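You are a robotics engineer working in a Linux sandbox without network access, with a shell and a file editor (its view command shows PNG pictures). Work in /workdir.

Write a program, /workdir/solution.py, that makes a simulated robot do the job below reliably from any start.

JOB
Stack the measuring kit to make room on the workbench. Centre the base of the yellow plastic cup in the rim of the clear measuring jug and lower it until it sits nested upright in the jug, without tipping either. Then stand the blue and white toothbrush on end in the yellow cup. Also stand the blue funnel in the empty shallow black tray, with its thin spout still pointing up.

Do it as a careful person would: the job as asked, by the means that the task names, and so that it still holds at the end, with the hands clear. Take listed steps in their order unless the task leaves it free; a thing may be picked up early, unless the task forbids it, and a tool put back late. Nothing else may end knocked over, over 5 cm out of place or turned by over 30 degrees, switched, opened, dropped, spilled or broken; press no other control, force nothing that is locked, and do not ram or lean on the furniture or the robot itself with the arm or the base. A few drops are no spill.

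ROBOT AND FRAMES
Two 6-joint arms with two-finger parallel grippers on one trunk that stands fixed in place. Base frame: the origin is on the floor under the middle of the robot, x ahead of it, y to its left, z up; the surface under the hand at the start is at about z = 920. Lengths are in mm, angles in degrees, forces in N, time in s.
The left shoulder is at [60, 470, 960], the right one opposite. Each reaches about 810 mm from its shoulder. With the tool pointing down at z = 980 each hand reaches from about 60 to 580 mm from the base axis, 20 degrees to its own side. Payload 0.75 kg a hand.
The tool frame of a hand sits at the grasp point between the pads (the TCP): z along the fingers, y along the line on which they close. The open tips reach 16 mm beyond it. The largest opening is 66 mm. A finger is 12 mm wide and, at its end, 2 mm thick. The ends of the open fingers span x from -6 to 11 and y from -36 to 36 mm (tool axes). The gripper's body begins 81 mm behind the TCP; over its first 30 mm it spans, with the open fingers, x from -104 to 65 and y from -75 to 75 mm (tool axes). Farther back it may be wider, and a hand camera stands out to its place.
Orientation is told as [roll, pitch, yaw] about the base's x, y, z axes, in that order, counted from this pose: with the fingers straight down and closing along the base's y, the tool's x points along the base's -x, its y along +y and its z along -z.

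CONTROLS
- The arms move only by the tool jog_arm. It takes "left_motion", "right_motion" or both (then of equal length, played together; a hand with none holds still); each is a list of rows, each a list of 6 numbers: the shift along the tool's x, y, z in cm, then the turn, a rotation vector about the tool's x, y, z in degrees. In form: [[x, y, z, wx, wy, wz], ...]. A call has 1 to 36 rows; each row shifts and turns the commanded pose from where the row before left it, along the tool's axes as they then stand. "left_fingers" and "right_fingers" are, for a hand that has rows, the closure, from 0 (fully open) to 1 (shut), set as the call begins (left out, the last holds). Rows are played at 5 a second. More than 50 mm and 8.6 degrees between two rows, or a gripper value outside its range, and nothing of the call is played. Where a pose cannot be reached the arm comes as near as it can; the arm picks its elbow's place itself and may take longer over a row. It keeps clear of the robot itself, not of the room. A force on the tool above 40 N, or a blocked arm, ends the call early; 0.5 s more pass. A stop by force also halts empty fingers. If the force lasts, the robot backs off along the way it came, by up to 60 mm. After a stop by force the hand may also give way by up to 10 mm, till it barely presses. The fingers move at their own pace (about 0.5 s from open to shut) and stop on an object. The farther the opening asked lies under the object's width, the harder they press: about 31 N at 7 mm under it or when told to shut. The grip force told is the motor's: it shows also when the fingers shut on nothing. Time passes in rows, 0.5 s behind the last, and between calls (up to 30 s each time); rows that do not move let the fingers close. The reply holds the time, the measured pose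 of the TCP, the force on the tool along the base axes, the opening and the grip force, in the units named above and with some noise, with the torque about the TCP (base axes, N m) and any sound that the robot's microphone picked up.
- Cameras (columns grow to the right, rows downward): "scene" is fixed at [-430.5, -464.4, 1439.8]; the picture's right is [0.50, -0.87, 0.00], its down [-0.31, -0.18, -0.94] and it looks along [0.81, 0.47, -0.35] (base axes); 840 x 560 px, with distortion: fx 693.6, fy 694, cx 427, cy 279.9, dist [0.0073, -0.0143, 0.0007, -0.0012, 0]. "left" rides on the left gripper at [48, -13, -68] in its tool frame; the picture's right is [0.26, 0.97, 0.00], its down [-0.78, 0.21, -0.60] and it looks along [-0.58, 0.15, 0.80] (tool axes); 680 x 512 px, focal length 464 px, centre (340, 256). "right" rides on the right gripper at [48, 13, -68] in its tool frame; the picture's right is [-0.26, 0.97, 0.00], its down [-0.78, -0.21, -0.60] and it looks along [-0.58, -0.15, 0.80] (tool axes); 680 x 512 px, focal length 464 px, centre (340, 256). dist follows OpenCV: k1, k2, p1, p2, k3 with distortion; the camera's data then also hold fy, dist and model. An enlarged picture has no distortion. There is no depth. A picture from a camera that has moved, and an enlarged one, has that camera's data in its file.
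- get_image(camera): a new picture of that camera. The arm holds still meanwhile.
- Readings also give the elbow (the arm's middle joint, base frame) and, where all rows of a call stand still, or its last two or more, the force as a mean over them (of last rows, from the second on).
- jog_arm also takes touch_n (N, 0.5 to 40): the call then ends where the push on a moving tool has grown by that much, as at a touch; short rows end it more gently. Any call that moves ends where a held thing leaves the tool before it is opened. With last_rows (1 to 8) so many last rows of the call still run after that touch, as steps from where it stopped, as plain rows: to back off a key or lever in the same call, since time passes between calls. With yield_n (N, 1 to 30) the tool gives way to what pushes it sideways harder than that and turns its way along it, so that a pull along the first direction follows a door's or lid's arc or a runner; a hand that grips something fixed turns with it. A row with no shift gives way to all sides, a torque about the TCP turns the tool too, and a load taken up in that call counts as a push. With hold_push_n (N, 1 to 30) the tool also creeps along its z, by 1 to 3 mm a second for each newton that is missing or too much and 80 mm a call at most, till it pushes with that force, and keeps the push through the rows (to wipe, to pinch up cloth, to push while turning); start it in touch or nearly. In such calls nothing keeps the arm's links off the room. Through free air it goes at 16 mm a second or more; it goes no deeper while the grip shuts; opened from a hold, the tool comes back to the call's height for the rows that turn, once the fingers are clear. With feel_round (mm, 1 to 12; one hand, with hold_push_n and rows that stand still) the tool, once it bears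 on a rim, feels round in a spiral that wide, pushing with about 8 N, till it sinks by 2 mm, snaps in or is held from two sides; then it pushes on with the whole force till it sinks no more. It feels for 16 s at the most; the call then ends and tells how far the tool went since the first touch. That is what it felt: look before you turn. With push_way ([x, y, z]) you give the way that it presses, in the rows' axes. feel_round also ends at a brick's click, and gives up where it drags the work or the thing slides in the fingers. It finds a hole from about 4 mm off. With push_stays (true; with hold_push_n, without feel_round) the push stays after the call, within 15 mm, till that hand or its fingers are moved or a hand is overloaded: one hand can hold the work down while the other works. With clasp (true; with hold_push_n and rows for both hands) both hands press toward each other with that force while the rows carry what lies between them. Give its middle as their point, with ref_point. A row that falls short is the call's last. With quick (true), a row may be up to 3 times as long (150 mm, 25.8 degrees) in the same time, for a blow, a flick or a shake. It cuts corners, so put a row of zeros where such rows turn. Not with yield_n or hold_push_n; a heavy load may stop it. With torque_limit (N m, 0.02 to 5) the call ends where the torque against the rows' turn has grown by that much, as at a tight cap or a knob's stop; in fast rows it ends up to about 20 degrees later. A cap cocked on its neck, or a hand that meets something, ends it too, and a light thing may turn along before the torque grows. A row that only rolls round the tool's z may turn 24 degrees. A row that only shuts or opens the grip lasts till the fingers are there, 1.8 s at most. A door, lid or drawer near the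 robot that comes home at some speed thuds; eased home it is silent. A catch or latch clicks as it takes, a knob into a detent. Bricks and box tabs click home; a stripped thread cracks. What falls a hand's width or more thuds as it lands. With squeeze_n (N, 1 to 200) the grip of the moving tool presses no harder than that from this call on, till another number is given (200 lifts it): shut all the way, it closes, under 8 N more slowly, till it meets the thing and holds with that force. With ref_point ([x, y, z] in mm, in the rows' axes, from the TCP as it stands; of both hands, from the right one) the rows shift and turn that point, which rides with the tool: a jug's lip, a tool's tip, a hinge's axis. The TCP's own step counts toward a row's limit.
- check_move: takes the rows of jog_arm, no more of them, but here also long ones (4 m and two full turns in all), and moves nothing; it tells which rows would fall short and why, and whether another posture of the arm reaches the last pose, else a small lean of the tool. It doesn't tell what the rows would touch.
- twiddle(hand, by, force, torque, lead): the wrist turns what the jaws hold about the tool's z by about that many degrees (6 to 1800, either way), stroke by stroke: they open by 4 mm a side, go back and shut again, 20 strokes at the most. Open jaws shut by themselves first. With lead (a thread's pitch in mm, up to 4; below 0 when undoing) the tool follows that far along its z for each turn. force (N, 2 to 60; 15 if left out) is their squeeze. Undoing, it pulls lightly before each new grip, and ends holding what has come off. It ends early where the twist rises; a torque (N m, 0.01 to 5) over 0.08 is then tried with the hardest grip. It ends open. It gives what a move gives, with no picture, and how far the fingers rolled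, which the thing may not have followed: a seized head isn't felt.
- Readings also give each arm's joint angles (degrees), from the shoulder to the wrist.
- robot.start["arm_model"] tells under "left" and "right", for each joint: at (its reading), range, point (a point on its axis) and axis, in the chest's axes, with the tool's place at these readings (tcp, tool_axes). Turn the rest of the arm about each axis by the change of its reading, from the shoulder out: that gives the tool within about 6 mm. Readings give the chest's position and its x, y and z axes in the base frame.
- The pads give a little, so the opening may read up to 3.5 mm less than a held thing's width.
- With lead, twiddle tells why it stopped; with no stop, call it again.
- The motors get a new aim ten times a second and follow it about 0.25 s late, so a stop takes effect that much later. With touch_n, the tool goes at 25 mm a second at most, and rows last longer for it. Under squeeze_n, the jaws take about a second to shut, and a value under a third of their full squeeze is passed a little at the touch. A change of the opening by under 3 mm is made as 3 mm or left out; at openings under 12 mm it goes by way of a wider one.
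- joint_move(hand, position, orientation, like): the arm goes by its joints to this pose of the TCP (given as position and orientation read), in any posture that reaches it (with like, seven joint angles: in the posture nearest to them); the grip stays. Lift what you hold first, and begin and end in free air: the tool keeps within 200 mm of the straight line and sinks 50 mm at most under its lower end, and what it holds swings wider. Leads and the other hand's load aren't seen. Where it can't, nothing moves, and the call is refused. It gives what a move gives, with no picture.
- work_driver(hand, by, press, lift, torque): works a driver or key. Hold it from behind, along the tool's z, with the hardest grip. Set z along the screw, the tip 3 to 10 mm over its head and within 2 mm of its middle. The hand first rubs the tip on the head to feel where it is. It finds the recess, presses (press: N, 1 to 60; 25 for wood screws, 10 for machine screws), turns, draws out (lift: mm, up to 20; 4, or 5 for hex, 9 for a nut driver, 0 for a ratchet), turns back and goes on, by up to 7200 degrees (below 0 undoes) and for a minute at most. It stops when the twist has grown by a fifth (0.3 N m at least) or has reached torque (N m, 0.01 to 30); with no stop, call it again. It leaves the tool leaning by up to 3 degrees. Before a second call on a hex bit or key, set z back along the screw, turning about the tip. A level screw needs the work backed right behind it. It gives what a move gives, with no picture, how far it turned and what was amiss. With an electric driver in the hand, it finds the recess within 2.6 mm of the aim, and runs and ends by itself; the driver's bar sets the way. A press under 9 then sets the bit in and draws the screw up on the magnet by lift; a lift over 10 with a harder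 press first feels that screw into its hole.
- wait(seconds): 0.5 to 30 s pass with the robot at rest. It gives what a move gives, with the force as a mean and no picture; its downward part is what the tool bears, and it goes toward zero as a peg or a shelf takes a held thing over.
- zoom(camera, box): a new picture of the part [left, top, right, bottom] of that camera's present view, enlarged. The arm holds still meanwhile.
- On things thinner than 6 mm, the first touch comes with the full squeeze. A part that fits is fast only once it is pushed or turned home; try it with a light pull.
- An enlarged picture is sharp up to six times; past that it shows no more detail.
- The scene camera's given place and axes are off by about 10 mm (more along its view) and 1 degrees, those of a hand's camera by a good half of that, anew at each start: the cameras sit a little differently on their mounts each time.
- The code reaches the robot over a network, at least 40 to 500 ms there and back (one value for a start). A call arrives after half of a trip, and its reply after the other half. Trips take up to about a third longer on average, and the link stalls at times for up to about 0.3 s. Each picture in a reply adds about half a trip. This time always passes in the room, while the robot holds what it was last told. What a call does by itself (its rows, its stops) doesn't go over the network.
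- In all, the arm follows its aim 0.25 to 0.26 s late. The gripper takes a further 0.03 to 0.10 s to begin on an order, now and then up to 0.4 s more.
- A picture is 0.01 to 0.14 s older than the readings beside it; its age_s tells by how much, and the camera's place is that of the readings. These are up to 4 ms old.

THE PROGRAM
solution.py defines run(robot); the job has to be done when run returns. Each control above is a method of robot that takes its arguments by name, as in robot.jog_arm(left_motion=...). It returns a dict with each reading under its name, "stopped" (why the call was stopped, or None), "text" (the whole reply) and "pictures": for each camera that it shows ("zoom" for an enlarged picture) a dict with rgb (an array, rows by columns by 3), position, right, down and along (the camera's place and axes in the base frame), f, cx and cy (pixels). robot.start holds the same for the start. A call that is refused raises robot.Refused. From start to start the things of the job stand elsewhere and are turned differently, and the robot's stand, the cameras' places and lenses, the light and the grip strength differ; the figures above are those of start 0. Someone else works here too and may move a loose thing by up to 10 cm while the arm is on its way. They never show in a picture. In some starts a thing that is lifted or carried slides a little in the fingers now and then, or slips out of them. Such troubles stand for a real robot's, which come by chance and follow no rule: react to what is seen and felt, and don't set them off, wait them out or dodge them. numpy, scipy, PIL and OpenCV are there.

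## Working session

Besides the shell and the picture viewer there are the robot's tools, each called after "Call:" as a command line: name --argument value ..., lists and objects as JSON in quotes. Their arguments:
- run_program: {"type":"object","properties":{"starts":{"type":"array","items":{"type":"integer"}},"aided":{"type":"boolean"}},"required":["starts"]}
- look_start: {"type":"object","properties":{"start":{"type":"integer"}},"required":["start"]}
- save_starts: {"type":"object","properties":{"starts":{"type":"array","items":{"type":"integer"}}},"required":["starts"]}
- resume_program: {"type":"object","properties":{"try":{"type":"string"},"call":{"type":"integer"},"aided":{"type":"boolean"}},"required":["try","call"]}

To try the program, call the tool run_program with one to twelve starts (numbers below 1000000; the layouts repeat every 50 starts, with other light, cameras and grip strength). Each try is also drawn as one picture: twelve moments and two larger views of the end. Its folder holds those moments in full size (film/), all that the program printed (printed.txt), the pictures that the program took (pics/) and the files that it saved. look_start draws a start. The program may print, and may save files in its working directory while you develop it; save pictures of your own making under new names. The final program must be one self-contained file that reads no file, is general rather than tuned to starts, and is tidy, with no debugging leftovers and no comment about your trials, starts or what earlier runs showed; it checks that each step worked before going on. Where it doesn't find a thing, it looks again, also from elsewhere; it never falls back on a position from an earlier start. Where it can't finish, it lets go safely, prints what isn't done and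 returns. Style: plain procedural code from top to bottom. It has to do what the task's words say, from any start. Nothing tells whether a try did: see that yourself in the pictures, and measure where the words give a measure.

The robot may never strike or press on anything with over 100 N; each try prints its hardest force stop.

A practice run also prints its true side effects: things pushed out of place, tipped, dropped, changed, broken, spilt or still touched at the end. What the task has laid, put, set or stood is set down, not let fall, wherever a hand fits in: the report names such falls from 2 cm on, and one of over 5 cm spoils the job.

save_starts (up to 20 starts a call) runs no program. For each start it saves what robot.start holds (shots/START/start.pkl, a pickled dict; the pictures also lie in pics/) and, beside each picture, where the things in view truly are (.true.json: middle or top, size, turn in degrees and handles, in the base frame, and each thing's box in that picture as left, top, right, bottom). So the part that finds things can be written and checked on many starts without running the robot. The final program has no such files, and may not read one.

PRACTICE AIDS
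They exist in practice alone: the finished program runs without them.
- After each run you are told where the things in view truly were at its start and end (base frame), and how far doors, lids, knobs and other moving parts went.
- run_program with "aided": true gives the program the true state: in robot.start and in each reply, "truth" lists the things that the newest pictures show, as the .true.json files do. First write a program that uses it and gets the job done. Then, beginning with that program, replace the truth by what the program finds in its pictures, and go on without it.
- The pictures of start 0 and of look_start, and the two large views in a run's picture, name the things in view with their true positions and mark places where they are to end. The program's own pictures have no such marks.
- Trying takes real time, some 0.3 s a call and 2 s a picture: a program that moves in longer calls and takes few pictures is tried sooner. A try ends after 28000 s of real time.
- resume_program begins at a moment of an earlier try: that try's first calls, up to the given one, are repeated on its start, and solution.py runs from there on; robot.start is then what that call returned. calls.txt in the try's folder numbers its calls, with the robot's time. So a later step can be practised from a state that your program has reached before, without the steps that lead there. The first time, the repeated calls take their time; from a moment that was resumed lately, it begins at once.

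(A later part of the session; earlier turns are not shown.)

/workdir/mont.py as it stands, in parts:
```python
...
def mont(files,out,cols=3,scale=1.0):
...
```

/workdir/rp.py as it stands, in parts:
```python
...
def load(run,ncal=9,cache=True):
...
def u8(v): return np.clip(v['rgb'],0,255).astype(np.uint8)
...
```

View /workdir/v/a.jpg

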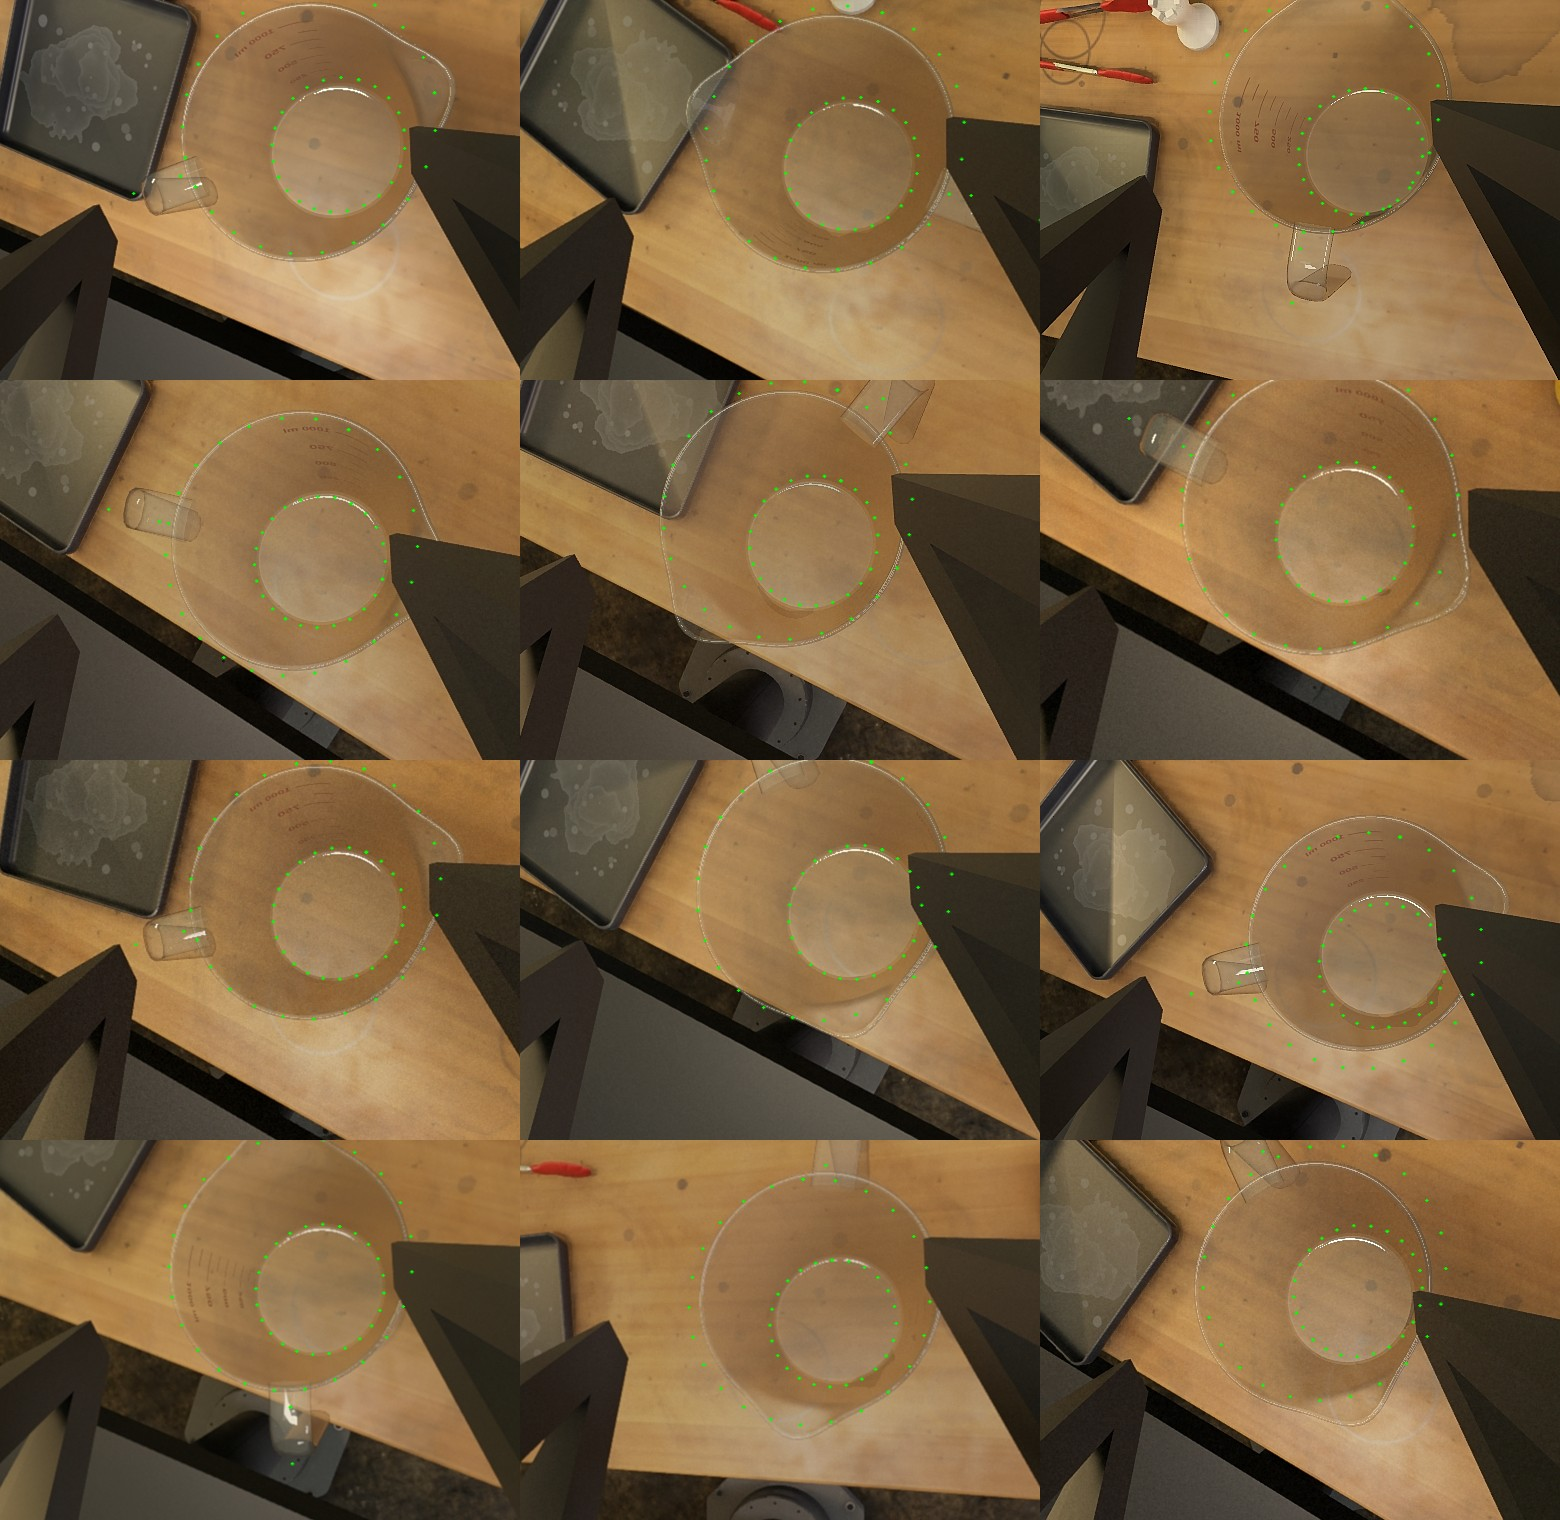

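```bash
cd /workdir && ls && cat core.py
```

```text
ba.py
ba2.py
base.py
core.py
dev.py
exp1.py
exp2.py
fing.py
mont.py
pics
poses.py
rp.py
runs
shots
solution.py
start0
t.py
tr.py
v
viz.py
"""Nest the cup in the jug, stand the toothbrush in the cup and the funnel in the tray.

Lengths are in mm and angles in degrees. Each arm first looks round the bench and calibrates
its joints and its camera from those pictures; all later poses are the calibrated ones.
"""
import cv2
import numpy as np
from scipy.ndimage import map_coordinates
from scipy.optimize import least_squares
from scipy.spatial.transform import Rotation

BENCH = 920.0
UP = np.array([0.0, 0.0, 1.0])
DOWN = np.diag([-1.0, 1.0, -1.0])
WOOD = np.float32([160, 118, 70])
MAP_CORNER, MAP_SIZE = np.array([200.0, -700.0]), (640, 1400)

# The robot. A pose is (position, axes); TIP is the middle of the fingertips in the tool frame.
JOINT_LOW = np.array([-170.0, -100.0, 24.0, -170.0, 8.0, -172.0])
JOINT_HIGH = np.array([170.0, 67.0, 170.0, 170.0, 123.0, 172.0])
TIP = np.array([4.2, 0.0, 15.5])
TIP_CORNERS = np.array([[9.0, -33, 15.5], [-0.7, -33, 15.8], [9.0, 33, 15.5], [-0.7, 33, 15.8]])
OPENING = 66.0

# Look-round poses: bearing towards the other arm, reach, height, pitch, spin.
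SURVEY = [(5, 240, 1215, 0, 0), (28, 260, 1215, 0, 0), (50, 320, 1205, 0, 0),
          (42, 400, 1230, 18, 85), (46, 460, 1260, 36, 165), (28, 400, 1270, 34, 165),
          (8, 340, 1270, 32, 165), (15, 330, 1220, 12, 85)]


# ---------------------------------------------------------------- geometry

def turn(axis, degrees):
    c, s = np.cos(np.radians(degrees)), np.sin(np.radians(degrees))
    return np.array({'x': [[1, 0, 0], [0, c, -s], [0, s, c]],
                     'y': [[c, 0, s], [0, 1, 0], [-s, 0, c]],
                     'z': [[c, -s, 0], [s, c, 0], [0, 0, 1]]}[axis])


def rotation(vector):
    return Rotation.from_rotvec(vector, degrees=True).as_matrix()


def turn_between(axes_from, axes_to):
    return Rotation.from_matrix(axes_from.T @ axes_to).as_rotvec(degrees=True)


def unit(vector):
    return vector / np.linalg.norm(vector, axis=-1, keepdims=True)


def heading(degrees):
    return turn('z', degrees)[:, 0]


def bearing(vector):
    return np.degrees(np.arctan2(vector[1], vector[0]))


def angle(a, b):
    return np.degrees(np.arccos(np.clip(unit(a) @ unit(b), -1, 1)))


def wrap(degrees, period=360):
    return (degrees + period / 2) % period - period / 2


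def on_bench(xy, height=0.0):
    return np.array([xy[0], xy[1], BENCH + height])


def ring(radius, height, count=48):
    a = np.linspace(0, 2 * np.pi, count, endpoint=False)
    return np.c_[radius * np.cos(a), radius * np.sin(a), np.full(count, float(height))]


def attitude(yaw, pitch, spin=0.0, roll=0.0):
    """Tool axes with the fingers pitched from straight down towards the heading yaw."""
    return turn('z', yaw) @ turn('x', roll) @ turn('y', -pitch) @ turn('z', spin) @ DOWN


def forward(arm, q):
    axes = turn('z', q[0]) @ turn('y', q[1])
    elbow = arm['shoulder'] + axes @ [60, 0, 300]
    axes = axes @ turn('y', q[2])
    wrist = elbow + 300 * axes[:, 2]
    axes = axes @ turn('z', q[3]) @ turn('y', q[4]) @ turn('z', q[5])
    return wrist + 200 * axes[:, 2], axes


def inverse(arm, position, axes):
    """Joint angles for a tool pose, or None where it is out of reach."""
    wrist = position - 200 * axes[:, 2] - arm['shoulder']
    upper, crook = np.hypot(60, 300), np.arctan2(60, 300)
    cosine = (wrist @ wrist - upper ** 2 - 300 ** 2) / (600 * upper)
    if abs(cosine) > 1:
        return None
    bend = np.arccos(cosine)
    lift = (np.arctan2(np.hypot(*wrist[:2]), wrist[2]) - crook
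            - np.arctan2(300 * np.sin(bend), upper + 300 * cosine))
    q = np.r_[bearing(wrist), np.degrees([lift, bend + crook])]
    m = (turn('z', q[0]) @ turn('y', q[1] + q[2])).T @ axes
    q = np.r_[q, bearing(m[:, 2]), np.degrees(np.arccos(np.clip(m[2, 2], -1, 1))),
              bearing([-m[2, 0], m[2, 1]])]
    read = q - arm['offset']
    return q if np.all((read > JOINT_LOW) & (read < JOINT_HIGH)) else None


def corrected(arm, q, position, axes):
    """Where a frame on the hand truly is when the joints read q and the frame reads so."""
    (p0, r0), (p1, r1) = forward(arm, q), forward(arm, q + arm['offset'])
    return p1 + r1 @ r0.T @ (position - p0), r1 @ r0.T @ axes


# ---------------------------------------------------------------- moving

def new_arm(robot, hand):
    side = 1 if hand == 'right' else -1
    shoulder = np.array(robot.start['chest position']) + robot.start['arm_model'][hand]['point'][1]
    arm = dict(robot=robot, hand=hand, side=side, shoulder=shoulder, views=[], offset=np.zeros(6),
               mount=np.zeros(6), way=np.zeros(6), fingers=None,
               lag=np.c_[[0.2 * side, 0.65, 0.25, -0.4 * side, 0.1, 0], [0.2, 1.0, 0.6, 0.5, 0.3, 0.3]],
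               doubt=np.tile(np.diag([0.1, 0.05]), (6, 1, 1)))
    take_readings(arm, robot.start)
    arm['command'] = arm['q'].copy()
    return arm


def take_readings(arm, reply):
    hand, side = arm['hand'], arm['side']
    arm['q'] = np.delete(reply[hand + '_joint angles'], 2) * [side, 1, 1, side, 1, side]
    arm['read'] = (np.array(reply[hand + '_position']),
                   Rotation.from_euler('xyz', reply[hand + '_orientation'], degrees=True).as_matrix() @ DOWN)
    arm['gap'] = reply[hand + '_finger_gap']


def tool(arm):
    return corrected(arm, arm['q'], *arm['read'])


def tip(arm):
    position, axes = tool(arm)
    return position + axes @ TIP


def rows_between(start, end):
    shift, swing = end[0] - start[0], turn_between(start[1], end[1])
    count = int(max(np.linalg.norm(shift) / 48, np.linalg.norm(swing) / 8.4)) + 1
    return [np.r_[(start[1] @ rotation(swing * k / count)).T @ shift / 10 / count, swing / count].tolist()
            for k in range(count)]


def learn_lag(arm, driven, travel):
    """Kalman update of each joint's sag and of its friction band from where it came to rest."""
    for j in range(6):
        arm['doubt'][j] += np.diag([0.01, 0.004]) * (0.3 + travel / 60)
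        if driven[j]:
            h = np.array([1.0, -arm['way'][j]])
            gain = arm['doubt'][j] @ h / (h @ arm['doubt'][j] @ h + 0.015)
            arm['lag'][j] += gain * (arm['q'][j] - arm['command'][j] - h @ arm['lag'][j])
            arm['doubt'][j] -= np.outer(gain, h @ arm['doubt'][j])
    arm['lag'][:, 1] = np.clip(arm['lag'][:, 1], 0.05, [0.6, 1.6, 1.2, 0.9, 0.7, 0.6])


def play(arm, path, gap=None, learn=True, **options):
    """Drive through joint angles, aiming past each by the joint's lag. False if stopped."""
    hand, at, rows, commands = arm['hand'], arm['q'].copy(), [], []
    command, moved, start = arm['command'].copy(), np.zeros(6, bool), tip(arm)
    for q in path:
        step = q - arm['offset'] - at
        active = np.abs(step) > 0.07
        arm['way'][active] = np.sign(step[active])
        at[active] += step[active]
        moved |= active
        aim = np.where(active, at - arm['lag'][:, 0] + arm['way'] * arm['lag'][:, 1], command)
        new = rows_between(forward(arm, command), forward(arm, aim))
        commands += [command + (aim - command) * (k + 1) / len(new) for k in range(len(new))]
        rows, command = rows + new, aim
    if gap is not None:
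        options[hand + '_fingers'] = float(np.clip(1 - gap / OPENING, 0, 1))
    for k in range(0, len(rows), 36):
        reply = arm['robot'].jog_arm(**{hand + '_motion': rows[k:k + 36]}, **options)
        take_readings(arm, reply)
        arm['command'] = commands[k:k + 36][-1]
        if reply['stopped']:
            print(f'{hand} arm stopped: {reply["stopped"]}')
            arm['command'] = arm['q'] - arm['lag'][:, 0]
            arm['doubt'] += np.diag([0.5, 0.0])
            return False
    if learn:
        learn_lag(arm, moved, np.linalg.norm(tip(arm) - start))
    return True


def eased(span):
    """Fractions of a move that takes span rows at full speed, with a soft start and end."""
    count = int(np.ceil(1.5 * span)) + 1
    t = np.arange(1, count + 1) / count
    return t * t * (3 - 2 * t)


def line_path(arm, start, end, speed=30.0):
    """Joint angles along a straight move between two tool poses, or None if out of reach."""
    shift, swing = end[0] - start[0], turn_between(start[1], end[1])
    span = max(np.linalg.norm(shift) / speed, np.linalg.norm(swing) / (speed / 4))
    path = [inverse(arm, start[0] + t * shift, start[1] @ rotation(t * swing)) for t in eased(span)]
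    if any(q is None for q in path) or (len(path) > 1 and np.abs(np.diff(path, axis=0)).max() > 25):
        return None
    return path


def joint_path(arm, q0, q1, speed=35.0):
    shift = np.linalg.norm(forward(arm, q1)[0] - forward(arm, q0)[0])
    return [q0 + t * (q1 - q0) for t in eased(max(shift / speed, np.abs(q1 - q0).max() / (speed / 4)))]


def miss(arm, pose):
    return tip(arm) - pose[0] - pose[1] @ TIP


def settle(arm, pose, within=1.0):
    """Correct what friction left of the way to a pose; returns the remaining distance."""
    for _ in range(4):
        if np.linalg.norm(miss(arm, pose)) < within and np.linalg.norm(turn_between(tool(arm)[1], pose[1])) < 1:
            break
        play(arm, [inverse(arm, *pose)] * 2)
    return np.linalg.norm(miss(arm, pose))


def go(arm, pose, speed=30.0, gap=None, straight=True, **options):
    """Move the tool to a pose, on a line or else by its joints. False if it did not get there."""
    goal = inverse(arm, *pose)
    if goal is None:
        return False
    path = line_path(arm, tool(arm), pose, speed) if straight else None
    return play(arm, path or joint_path(arm, arm['q'] + arm['offset'], goal, speed), gap, **options)


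def set_fingers(arm, gap, **options):
    play(arm, [arm['q'] + arm['offset']] * 5, gap, learn=False, **options)


def tip_pose(point, axes):
    return point - axes @ TIP, axes


# ---------------------------------------------------------------- pictures

def balanced(rgb):
    """The picture with its colours scaled so that the bench has the colour WOOD."""
    pixels = cv2.blur(rgb, (3, 3))[::3, ::3].reshape(-1, 3).astype(np.float32) + 2
    red, yellow = np.log(pixels[:, 0] / pixels[:, 1]), np.log(pixels[:, 1] / pixels[:, 2])
    wood = (pixels[:, 0] > 75) & (np.abs(red - 0.31) < 0.11) & (np.abs(yellow - 0.53) < 0.22)
    gain = WOOD / np.median(pixels[wood], axis=0) if wood.mean() > 0.04 else 1.0
    return (rgb * gain).astype(np.float32)


def place_view(arm, view):
    position, axes = corrected(arm, view['q'], *view['read'])
    view['position'], view['axes'] = position + axes @ arm['mount'][:3], axes @ rotation(arm['mount'][3:])
    view['tool'] = corrected(arm, view['q'], *view['read_tool'])


def look(arm, picture=None):
    picture = picture or arm['robot'].get_image(camera=arm['hand'])['pictures'][arm['hand']]
    lens = np.array([[picture['f'], 0, picture['cx']], [0, picture.get('fy', picture['f']), picture['cy']], [0, 0, 1]])
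    rgb = cv2.undistort(picture['rgb'], lens, np.array(picture['dist'])) if 'dist' in picture else picture['rgb']
    axes = Rotation.from_matrix(np.c_[picture['right'], picture['down'], picture['along']]).as_matrix()
    view = dict(rgb=balanced(rgb), lens=lens, q=arm['q'].copy(), read=(np.array(picture['position']), axes),
                read_tool=arm['read'], gap=arm['gap'], arm=arm)
    place_view(arm, view)
    return view


def project(view, points):
    seen = (points - view['position']) @ view['axes'] @ view['lens'].T
    return seen[..., :2] / np.maximum(seen[..., 2:], 1.0)


def rays(view, pixels):
    return np.c_[pixels, np.ones(len(pixels))] @ np.linalg.inv(view['lens']).T @ view['axes'].T


def unproject(view, pixels, z=BENCH):
    way = rays(view, pixels)
    return view['position'] + way * (z - view['position'][2]) / way[:, 2:]


def plan_matrix(view, z, step):
    """Homography from a plan's pixels (columns along y, rows along x) to the picture's."""
    return view['lens'] @ view['axes'].T @ np.c_[[0, step, 0], [step, 0, 0], np.r_[MAP_CORNER, z] - view['position']]


def plan(view, image, z=BENCH, step=1.0):
    """An image of this view redrawn as a plan of the level z; zero where the view ends."""
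    matrix = plan_matrix(view, z, step)
    rows, columns = int(MAP_SIZE[0] / step), int(MAP_SIZE[1] / step)
    depth = matrix[2, 0] * np.arange(columns) + matrix[2, 1] * np.arange(rows)[:, None] + matrix[2, 2]
    flat = cv2.warpPerspective(image.astype(np.float32), matrix, (columns, rows),
                               flags=cv2.INTER_LINEAR | cv2.WARP_INVERSE_MAP)
    return flat * ((depth > 30) & (depth < 700)).astype(np.float32)


def hues(view):
    smooth = cv2.GaussianBlur(view['rgb'], (0, 0), 0.8) + 4
    return np.log(smooth[..., 0] / smooth[..., 1]), np.log(smooth[..., 1] / smooth[..., 2]), smooth.max(axis=2)


def morph(mask, operation, size):
    return cv2.morphologyEx(mask.astype(np.uint8), operation, np.ones((size, size), np.uint8)) > 0


def wood_mask(view):
    red, yellow, bright = hues(view)
    return (bright > 70) & (np.abs(red - 0.3) < 0.16) & (yellow > 0.2) & (yellow < 0.78)


# ---------------------------------------------------------------- calibration

def grain(view, step):
    """The plan of the wood's fine pattern in a view, and where it is valid."""
    mask = morph(morph(wood_mask(view), cv2.MORPH_CLOSE, 11), cv2.MORPH_ERODE, 7)
    valid = (plan(view, mask, step=step) > 0.99).astype(np.float32)
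    grey = plan(view, cv2.GaussianBlur(np.log(view['rgb'].mean(axis=2) + 10), (0, 0), 0.7 * step), step=step)
    fine, coarse = (cv2.GaussianBlur(grey * valid, (0, 0), s) / (cv2.GaussianBlur(valid, (0, 0), s) + 1e-4)
                    for s in (1.0, 5.0))
    return np.clip(fine - coarse, -0.08, 0.08) * valid, valid, plan_matrix(view, BENCH, step)


def match_grain(first, second, reach, half=14):
    """Pixels of the same spots of the bench in two views, or None."""
    shared = morph(first[1] * second[1], cv2.MORPH_ERODE, 13).astype(np.uint8)
    if shared.sum() < 2000:
        return None
    edge, pairs = half + reach, []
    one, two = np.pad(first[0], edge), np.pad(second[0], edge)
    spots = cv2.goodFeaturesToTrack(first[0], 70, 0.01, 10, mask=shared, blockSize=7)
    for x, y in [] if spots is None else spots[:, 0].astype(int):
        score = cv2.matchTemplate(two[y:y + 2 * edge + 1, x:x + 2 * edge + 1],
                                  one[y + reach:y + edge + half + 1, x + reach:x + edge + half + 1], cv2.TM_CCOEFF_NORMED)
        _, best, _, (i, j) = cv2.minMaxLoc(score)
        if best > 0.62 and 0 < i < 2 * reach and 0 < j < 2 * reach:
            before, after = np.array([score[j, i - 1], score[j - 1, i]]), np.array([score[j, i + 1], score[j + 1, i]])
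            peak = np.array([i, j]) + 0.5 * (before - after) / (before + after - 2 * best - 1e-9)
            pairs.append([(x, y), peak - reach + (x, y)])
    if len(pairs) < 9:
        return None
    a, b = np.array(pairs, np.float32).transpose(1, 0, 2).copy()
    agree = cv2.estimateAffine2D(a, b, ransacReprojThreshold=1.8)[1].ravel() > 0
    if agree.sum() < max(8, 0.4 * len(pairs)):
        return None
    return (cv2.perspectiveTransform(a[agree][None], first[2])[0].astype(float),
            cv2.perspectiveTransform(b[agree][None], second[2])[0].astype(float))


def find_fingers(arm):
    """The open fingers, which stay dark in every view, and the four corners of their tips."""
    stack = np.sort([cv2.GaussianBlur(view['rgb'][..., 0], (0, 0), 0.8) for view in arm['views']], axis=0)
    brightest = stack[-2][:, ::arm['side']]
    count, labels = cv2.connectedComponents(
        morph(brightest < 0.62 * np.median(brightest[:100]), cv2.MORPH_OPEN, 3).astype(np.uint8))
    corners, fingers = [], np.zeros(labels.shape, bool)
    for root, upper, lower in ((labels[280:380, :50], (0.45, -0.9), (1, -0.1)),
                               (labels[200:300, -50:], (-0.7, -0.7), (-1, 0.25))):
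        finger = labels == np.bincount(root.ravel(), minlength=count + 1)[1:].argmax() + 1
        fingers |= finger
        points = np.argwhere(finger[:300])[:, ::-1]
        corners += [points[np.argmax(points @ upper)], points[np.argmax(points @ lower)]]
    corners = np.array(corners, float)
    if arm['side'] < 0:
        corners[:, 0] = labels.shape[1] - 1 - corners[:, 0]
    arm['fingers'] = morph(fingers[:, ::arm['side']], cv2.MORPH_DILATE, 7)
    return corners


def softened(errors):
    return errors / (1 + errors ** 2 / 2) ** 0.25


def calibrate(arm):
    """Fit joint offsets and the camera's mounting; returns the typical error left, in pixels."""
    views, corners = arm['views'], find_fingers(arm)
    spread = np.array([0.3, 0.3, 2.5, 2.5, 3.0, 4, 4, 4, 0.7, 0.7, 0.7])

    def errors(x, matches):
        arm['offset'], arm['mount'] = np.r_[0, x[:5] * spread[:5]], x[5:] * spread[5:]
        for view in views:
            place_view(arm, view)
        tips = np.mean([project(view, view['tool'][0] + (TIP_CORNERS * [1, arm['side'], 1]) @ view['tool'][1].T)
                        for view in views], axis=0)
        spots = [(project(views[j], unproject(views[i], a)) - b).ravel() for i, j, a, b in matches]
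        return np.r_[x, softened((tips - corners).ravel() / 1.5), softened(np.concatenate([[]] + spots))]

    x, left = np.zeros(len(spread)), np.inf
    for step, reach in ((1.6, 36), (1.0, 10)):
        grains = [grain(view, step) for view in views]
        matches = [(i, j, *found) for i in range(len(views)) for j in range(i)
                   if (found := match_grain(grains[i], grains[j], reach))]
        x = least_squares(errors, x, args=(matches,), max_nfev=25).x
        rest = errors(x, matches)[len(x) + corners.size:]
        left = np.median(np.abs(rest)) if len(matches) >= 6 else np.inf
    return left


def link(right, left):
    """Fit both base joints' offsets so that the two arms agree on the bench between them."""
    grains = [[grain(view, 1.3) for view in arm['views']] for arm in (right, left)]
    matches = [(a, b, *found) for a, first in zip(right['views'], grains[0]) for b, second in zip(left['views'], grains[1])
               if (found := match_grain(first, second, 24))]

    def errors(x):
        right['offset'][0], left['offset'][0] = x
        for view in right['views'] + left['views']:
            place_view(view['arm'], view)
        apart = [(unproject(a, p) - unproject(b, q))[:, :2].ravel() for a, b, p, q in matches]
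        return np.r_[x, softened(np.concatenate([[]] + apart))]

    errors(least_squares(errors, np.zeros(2)).x)
    return len(matches)


def station(arm, towards, reach, z, pitch, spin):
    yaw = arm['side'] * towards
    return np.r_[(arm['shoulder'] + reach * heading(yaw))[:2], z], attitude(yaw, pitch, arm['side'] * spin)


def survey(arm, stations):
    for place in stations:
        go(arm, station(arm, *place), speed=40, gap=OPENING, straight=False)
        arm['views'].append(look(arm))


def overhead(arm, xy, z):
    """Look straight down on a place from about the height z, the fingers out of the way."""
    away = xy[:2] - arm['shoulder'][:2]
    for back in range(0, 200, 20):
        pitch = 34 + back / 5
        place = (arm['side'] * bearing(away), np.linalg.norm(away) - 35 - back, z, pitch, 165)
        if go(arm, station(arm, *place), speed=40, gap=OPENING, straight=False):
            break
    return look(arm)


def watch(arm, xy):
    """Stand off to this arm's side of a place and face it, to watch the other hand there."""
    away = xy[:2] - arm['shoulder'][:2]
    for back in range(250, 450, 20):
        place = (arm['side'] * bearing(away), np.linalg.norm(away) - back, 1170, 32, 0)
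        if go(arm, station(arm, *place), speed=40, gap=OPENING, straight=False):
            break
```

```bash
cd /workdir && cat dev.py rp.py viz.py mont.py exp2.py exp1.py; ls runs
```

```text
# ---- development wrapper
import pickle, time, traceback
_run = run
LOG = []
class _Rec:
    def __init__(s, robot):
        s._r = robot; s.start = robot.start; s.Refused = robot.Refused; s.truth = {}; s._t(robot.start); LOG.append(('start', None, robot.start))
    def _t(s, r):
        for t in r.get('truth') or []: s.truth[t['name'] + ('^' if 'top' in t else '')] = t
    def __getattr__(s, n):
        def f(**k):
            r = getattr(s._r, n)(**k); LOG.append((n, k, r)); s._t(r); return r
        return f
def run(robot):
    np.set_printoptions(suppress=True, linewidth=200, precision=1)
    try: _run(_Rec(robot))
    finally:
        for n, k, r in LOG[1:]:
            for p in r.get('pictures', {}).values(): p['rgb'] = cv2.imencode('.png', p['rgb'])[1]
        pickle.dump(LOG, open('log.pkl', 'wb'))
"""offline: rebuild calibrated views from a run's log"""
import pickle,sys,os
exec(open('/workdir/core.py').read())
if os.path.exists('/workdir/see.py'): exec(open('/workdir/see.py').read())
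from viz import draw
from mont import mont
np.set_printoptions(suppress=True,linewidth=200,precision=1)
def load(run,ncal=9,cache=True):
    L=pickle.load(open(f'/workdir/runs/{run}/log.pkl','rb'))
    class R: start=L[0][2]
    arms={h:new_arm(R,h) for h in ('right','left')}; V={'right':[],'left':[]}; T={}
    for k,(n,a,r) in enumerate(L):
        for t in r.get('truth') or []: T[t['name']+('^' if 'top' in t else '')]=t
        for h,arm in arms.items():
            if h+'_position' in r: take_readings(arm,r)
            if h in r.get('pictures',{}):
                p=r['pictures'][h]
                if p['rgb'].ndim<3: p['rgb']=cv2.imdecode(p['rgb'],1)
                v=look(arm,p); v['truth']=dict(T); v['call']=k; v['both']={g:(b['q'].copy(),b['read'],b['gap']) for g,b in arms.items()}; V[h].append(v)
    f=f'/workdir/runs/{run}/cal.pkl'; C=pickle.load(open(f,'rb')) if cache and os.path.exists(f) else {}
    for h,arm in arms.items():
        if len(V[h])>=ncal:
            arm['views']=V[h][:ncal]
            if h in C: find_fingers(arm); arm['offset'],arm['mount'],arm['left']=C[h]
            else: arm['left']=calibrate(arm); C[h]=(arm['offset'],arm['mount'],arm['left'])
            for v in V[h]: place_view(arm,v)
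    if len(C)==2:
        C['link']=link(arms['right'],arms['left'])
        for h,arm in arms.items():
            for v in V[h]: place_view(arm,v)
    arms['right']['link']=C.get('link')
    pickle.dump(C,open(f,'wb'))
    return arms,V
def u8(v): return np.clip(v['rgb'],0,255).astype(np.uint8)
def loop(P): return np.r_[P,P[:1]]

S8=[0,1,2,3,5,7,9,11,13,15,16,17]
def tru(v,n):
    t=v['truth'][n]; return np.array(t.get('centre',t.get('top'))),t.get('yaw')
import numpy as np, cv2
def proj(c,P):
    P=np.atleast_2d(P)-c['position']
    z=P@c['along']
    return np.c_[c['cx']+c['f']*(P@c['right'])/z, c['cy']+c.get('fy',c['f'])*(P@c['down'])/z]
def circ(x,y,z,r,n=90):
    a=np.linspace(0,2*np.pi,n); return np.c_[x+r*np.cos(a),y+r*np.sin(a),np.full(n,z)]
def draw(im,uv,col=(0,255,0),s=1,dots=False):
    uv=np.clip(np.asarray(uv)*s,-1e4,1e4)
    if dots:
        for p in uv: cv2.circle(im,(int(round(p[0]*16)),int(round(p[1]*16))),16,col,-1,cv2.LINE_AA,4)
    else: cv2.polylines(im,[np.round(uv*16).astype(np.int32)],False,col,1,cv2.LINE_AA,4)
import sys,glob
from PIL import Image, ImageDraw
def mont(files,out,cols=3,scale=1.0):
    ims=[f if not isinstance(f,str) else Image.open(f).convert('RGB') for f in files]
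    ims=[i if isinstance(i,Image.Image) else Image.fromarray(i) for i in ims]
    w=int(max(i.width for i in ims)*scale); h=int(max(i.height for i in ims)*scale)
    M=Image.new('RGB',(w*cols,h*((len(ims)+cols-1)//cols)))
    for k,i in enumerate(ims):
        i=i.resize((int(i.width*scale),int(i.height*scale)),Image.LANCZOS)
        if isinstance(files[k],str): ImageDraw.Draw(i).text((3,3),'/'.join(files[k].split('/')[-3::2]),fill=(0,255,0))
        M.paste(i,((k%cols)*w,(k//cols)*h))
    M.save(out,quality=90)
if __name__=='__main__':
    mont(sys.argv[4:],sys.argv[1],int(sys.argv[2]),float(sys.argv[3]))


def run(robot):
    right, left = new_arm(robot, 'right'), new_arm(robot, 'left')
    for arm in (right, left):
        arm['views'].append(look(arm, robot.start['pictures'][arm['hand']]))
        survey(arm, SURVEY)
    at = lambda n: np.array(robot.truth[n].get('centre', robot.truth[n].get('top')))
    overhead(left, at('funnel'), 1200); overhead(left, at('draining tray'), 1180)
    watch(left, at('jug^')); look(left)
    overhead(right, at('cleaning toothbrush'), 1150); overhead(right, at('plastic cup'), 1180); overhead(right, at('jug^'), 1210)
    look(left)


def cupt(robot, arm, tag):
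    v = look(arm); t = robot.truth['plastic cup']; p, R = tool(arm)
    print(tag, 'tip', tip(arm), 'gap', arm['gap'], 'cup', t['centre'], t['tilt'], 'in tool', R.T @ (t['centre'] - p), 'jug', robot.truth['jug^']['top'] if 'jug^' in robot.truth else '')

def run(robot):
    arm = new_arm(robot, 'right')
    arm['views'].append(look(arm, robot.start['pictures']['right']))
    survey(arm, SURVEY)
    t0 = time.time(); print('cal', calibrate(arm), arm['offset'], arm['mount'], time.time() - t0)
    cup = np.array(robot.truth['plastic cup']['centre'])
    yaw, pitch = 60, 5
    R = attitude(yaw, pitch)
    g = on_bench(cup, 100 - 15) + 35 * heading(yaw + 90)
    go(arm, tip_pose(g + 90 * UP - 40 * heading(yaw), R), straight=False); cupt(robot, arm, 'hover')
    cup = np.array(robot.truth['plastic cup']['centre'])
    g = on_bench(cup, 100 - 15) + 35 * heading(yaw + 90)
    P = tip_pose(g + 35 * UP, R)
    go(arm, P, gap=36); print(miss(arm, P), settle(arm, P), miss(arm, P)); cupt(robot, arm, 'above')
    P = tip_pose(g, R)
    go(arm, P, speed=10); print(miss(arm, P), settle(arm, P), miss(arm, P)); cupt(robot, arm, 'down')
    set_fingers(arm, 0); cupt(robot, arm, 'shut')
    P = tip_pose(g + 40 * UP, R)
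    go(arm, P, speed=10); print(miss(arm, P)); cupt(robot, arm, 'lift')
    for roll in (10, -10):
        P = tip_pose(g + 40 * UP, attitude(yaw, pitch, 0, roll))
        go(arm, P, speed=10); print(miss(arm, P)); cupt(robot, arm, 'roll %d' % roll)
    P = tip_pose(g + 40 * UP, attitude(yaw, pitch + 20))
    go(arm, P, speed=10); print(miss(arm, P)); cupt(robot, arm, 'pitch')
    go(arm, tip_pose(g + 40 * UP, R), speed=10); cupt(robot, arm, 'back')
    P = tip_pose(g - 2 * UP, R)
    go(arm, P, speed=8, learn=False); print(miss(arm, P)); cupt(robot, arm, 'set')
    set_fingers(arm, 12); cupt(robot, arm, 'open')
    go(arm, tip_pose(g + 60 * UP, R), speed=10); cupt(robot, arm, 'away')
    print(arm['lag'].T)
002_start0
003_start0
004_start0
004_start12
004_start3
005_start3
006_start12
007_start0
008_start0
008_start1
008_start11
008_start13
008_start15
008_start16
008_start17
008_start2
008_start3
008_start5
008_start7
008_start9
```

```bash
cd /workdir && cat > t.py <<'E'
from rp import *
import time
for s in (0,13):
    t=time.time(); arms,V=load(f'008_start{s}'); print(time.time()-t)
    mont([u8(v) for v in V['right']],f'v/r{s}.jpg',4,0.6)
    mont([u8(v) for v in V['left'][:12]],f'v/l{s}.jpg',4,0.6)
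print(V['right'][-1]['truth'])
E
python3 t.py
```

```text
0.33711862564086914
0.36203575134277344
{'plastic cup': {'name': 'plastic cup', 'centre': [502.0, -355.0, 970.0], 'size': [74.0, 72.0, 100.0], 'yaw': -74.0, 'tilt': 0, 'foot_top_z': [920.0, 1020.0]}, 'jug^': {'name': 'jug', 'top': [427.0, -103.0, 924.0], 'size': [72.0, 72.0], 'yaw': 123.0}, 'cleaning toothbrush': {'name': 'cleaning toothbrush', 'centre': [370.0, -320.0, 928.0], 'size': [190.0, 15.0, 17.0], 'yaw': -54.0, 'tilt': 0, 'foot_top_z': [920.0, 937.0], 'handles': [[348.0, -289.0, 924.0]]}, 'beaker^': {'name': 'beaker', 'top': [502.0, -355.0, 924.0], 'size': [39.0, 39.0], 'yaw': -74.0}, 'funnel': {'name': 'funnel', 'centre': [394.0, 440.0, 982.0], 'size': [135.0, 115.0, 125.0], 'yaw': -121.0, 'tilt': 0, 'foot_top_z': [920.0, 1045.0]}, 'hex key': {'name': 'hex key', 'centre': [400.0, -440.0, 922.0], 'size': [95.0, 36.0, 5.0], 'yaw': -10.0, 'tilt': 0, 'foot_top_z': [920.0, 925.0], 'handles': [[388.0, -453.0, 922.0]]}, 'usb stick': {'name': 'usb stick', 'centre': [540.0, -460.0, 924.0], 'size': [58.0, 18.0, 9.0], 'yaw': -30.0, 'tilt': 0, 'foot_top_z': [920.0, 929.0]}, 'smudged paper towel': {'name': 'smudged paper towel', 'centre': [424.0, -686.0, 922.0], 'corners': [[597.0, -590.0, 923.0], [328.0, -513.0, 923.0], [258.0, -782.0, 896.0], [520.0, -859.0, 923.0]], 'top_z': 924.0, 'own_corners': [[328.0, -513.0, 923.0], [258.0, -782.0, 896.0], [520.0, -859.0, 923.0], [597.0, -590.0, 923.0]], 'lies_open': 1.0}, 'wet cube': {'name': 'wet cube', 'centre': [620.0, -430.0, 939.0], 'size': [30.0, 30.0, 30.0], 'yaw': -70.0, 'tilt': 0, 'foot_top_z': [924.0, 954.0]}, 'draining tray': {'name': 'draining tray', 'centre': [425.0, 169.0, 929.0], 'size': [170.0, 160.0, 18.0], 'yaw': -119.0, 'tilt': 0, 'foot_top_z': [920.0, 938.0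]}, 'silicone mat': {'name': 'silicone mat', 'centre': [468.0, -747.0, 921.0], 'corners': [[632.0, -518.0, 921.0], [320.0, -507.0, 921.0], [304.0, -976.0, 921.0], [616.0, -987.0, 921.0]], 'top_z': 921.0, 'own_corners': [[320.0, -507.0, 921.0], [304.0, -976.0, 921.0], [616.0, -987.0, 921.0], [632.0, -518.0, 921.0]], 'lies_open': 1.0}, 'wet pawn': {'name': 'wet pawn', 'centre': [620.0, -350.0, 949.0], 'size': [32.0, 32.0, 50.0], 'yaw': -90.0, 'tilt': 0, 'foot_top_z': [924.0, 974.0]}, 'stained paper towel': {'name': 'stained paper towel', 'centre': [452.0, -790.0, 923.0], 'corners': [[594.0, -657.0, 923.0], [325.0, -643.0, 923.0], [310.0, -923.0, 923.0], [579.0, -937.0, 923.0]], 'top_z': 923.0, 'own_corners': [[325.0, -643.0, 923.0], [310.0, -923.0, 923.0], [579.0, -937.0, 923.0], [594.0, -657.0, 923.0]], 'lies_open': 1.0}, 'measuring jug': {'name': 'measuring jug', 'centre': [419.0, -91.0, 992.0], 'size': [173.0, 120.0, 145.0], 'yaw': 123.0, 'tilt': 0, 'foot_top_z': [920.0, 1065.0], 'handles': [[376.0, -23.0, 1000.0]]}, 'curing box door': {'name': 'curing box door', 'centre': [674.0, 253.0, 1113.0], 'handles': [[657.0, 162.0, 1110.0]], 'moves': 'turns', 'axis': [0.0, 0.0, -1.0], 'pivot': [672.0, 384.0, 1005.0], 'now': 0.0, 'shut_open': [0.0, 110.0]}, 'tongs': {'name': 'tongs', 'centre': [610.0, 229.0, 935.0], 'size': [269.0, 45.0, 30.0], 'yaw': -90.0, 'tilt': 0, 'foot_top_z': [920.0, 950.0], 'handles': [[595.0, 261.0, 935.0]]}, 'draining tray^': {'name': 'draining tray', 'top': [425.0, 169.0, 922.0], 'size': [150.0, 140.0], 'yaw': -119.0}, 'washer timer dial': {'name': 'washer timer dial', 'centre': [658.0, -155.0, 966.0], 'handles': [[655.0, -155.0, 966.0]], 'moves': 'turns', 'axis': [1.0, 0.0, 0.0], 'pivot': [670.0, -155.0, 966.0], 'now': 0.0, 'shut_open': [0.0, 180.0]},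 'washer start key': {'name': 'washer start key', 'centre': [669.0, -225.0, 966.0], 'handles': [[667.0, -225.0, 966.0]], 'moves': 'slides', 'axis': [1.0, 0.0, 0.0], 'now': -0.0, 'shut_open': [0.0, 2.0]}, 'washed rook': {'name': 'washed rook', 'centre': [610.0, 60.0, 949.0], 'size': [38.0, 38.0, 58.0], 'yaw': -90.0, 'tilt': 0, 'foot_top_z': [920.0, 978.0]}, 'wash tub lid': {'name': 'wash tub lid', 'centre': [810.0, -141.0, 1152.0], 'size': [200.0, 200.0, 36.0], 'yaw': -90.0, 'tilt': 0, 'foot_top_z': [1134.0, 1170.0]}, 'drip tray': {'name': 'drip tray', 'centre': [680.0, -390.0, 929.0], 'size': [170.0, 220.0, 18.0], 'yaw': -90.0, 'tilt': 0, 'foot_top_z': [920.0, 938.0]}, 'curing box timer dial': {'name': 'curing box timer dial', 'centre': [658.0, 245.0, 966.0], 'handles': [[655.0, 245.0, 966.0]], 'moves': 'turns', 'axis': [1.0, 0.0, 0.0], 'pivot': [670.0, 245.0, 966.0], 'now': 0.0, 'shut_open': [0.0, 180.0]}, 'curing box start key': {'name': 'curing box start key', 'centre': [669.0, 175.0, 966.0], 'handles': [[667.0, 175.0, 966.0]], 'moves': 'slides', 'axis': [1.0, 0.0, 0.0], 'now': -0.0, 'shut_open': [0.0, 2.0]}, 'wet tower': {'name': 'wet tower', 'centre': [720.0, -430.0, 960.0], 'size': [44.0, 44.0, 72.0], 'yaw': -30.0, 'tilt': 0, 'foot_top_z': [924.0, 996.0]}, 'wet bracket': {'name': 'wet bracket', 'centre': [720.0, -350.0, 946.0], 'size': [60.0, 40.0, 45.0], 'yaw': -50.0, 'tilt': 0, 'foot_top_z': [924.0, 969.0]}, 'washed pawn': {'name': 'washed pawn', 'centre': [685.0, 60.0, 945.0], 'size': [32.0, 32.0, 50.0], 'yaw': -90.0, 'tilt': 0, 'foot_top_z': [920.0, 970.0]}}
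```

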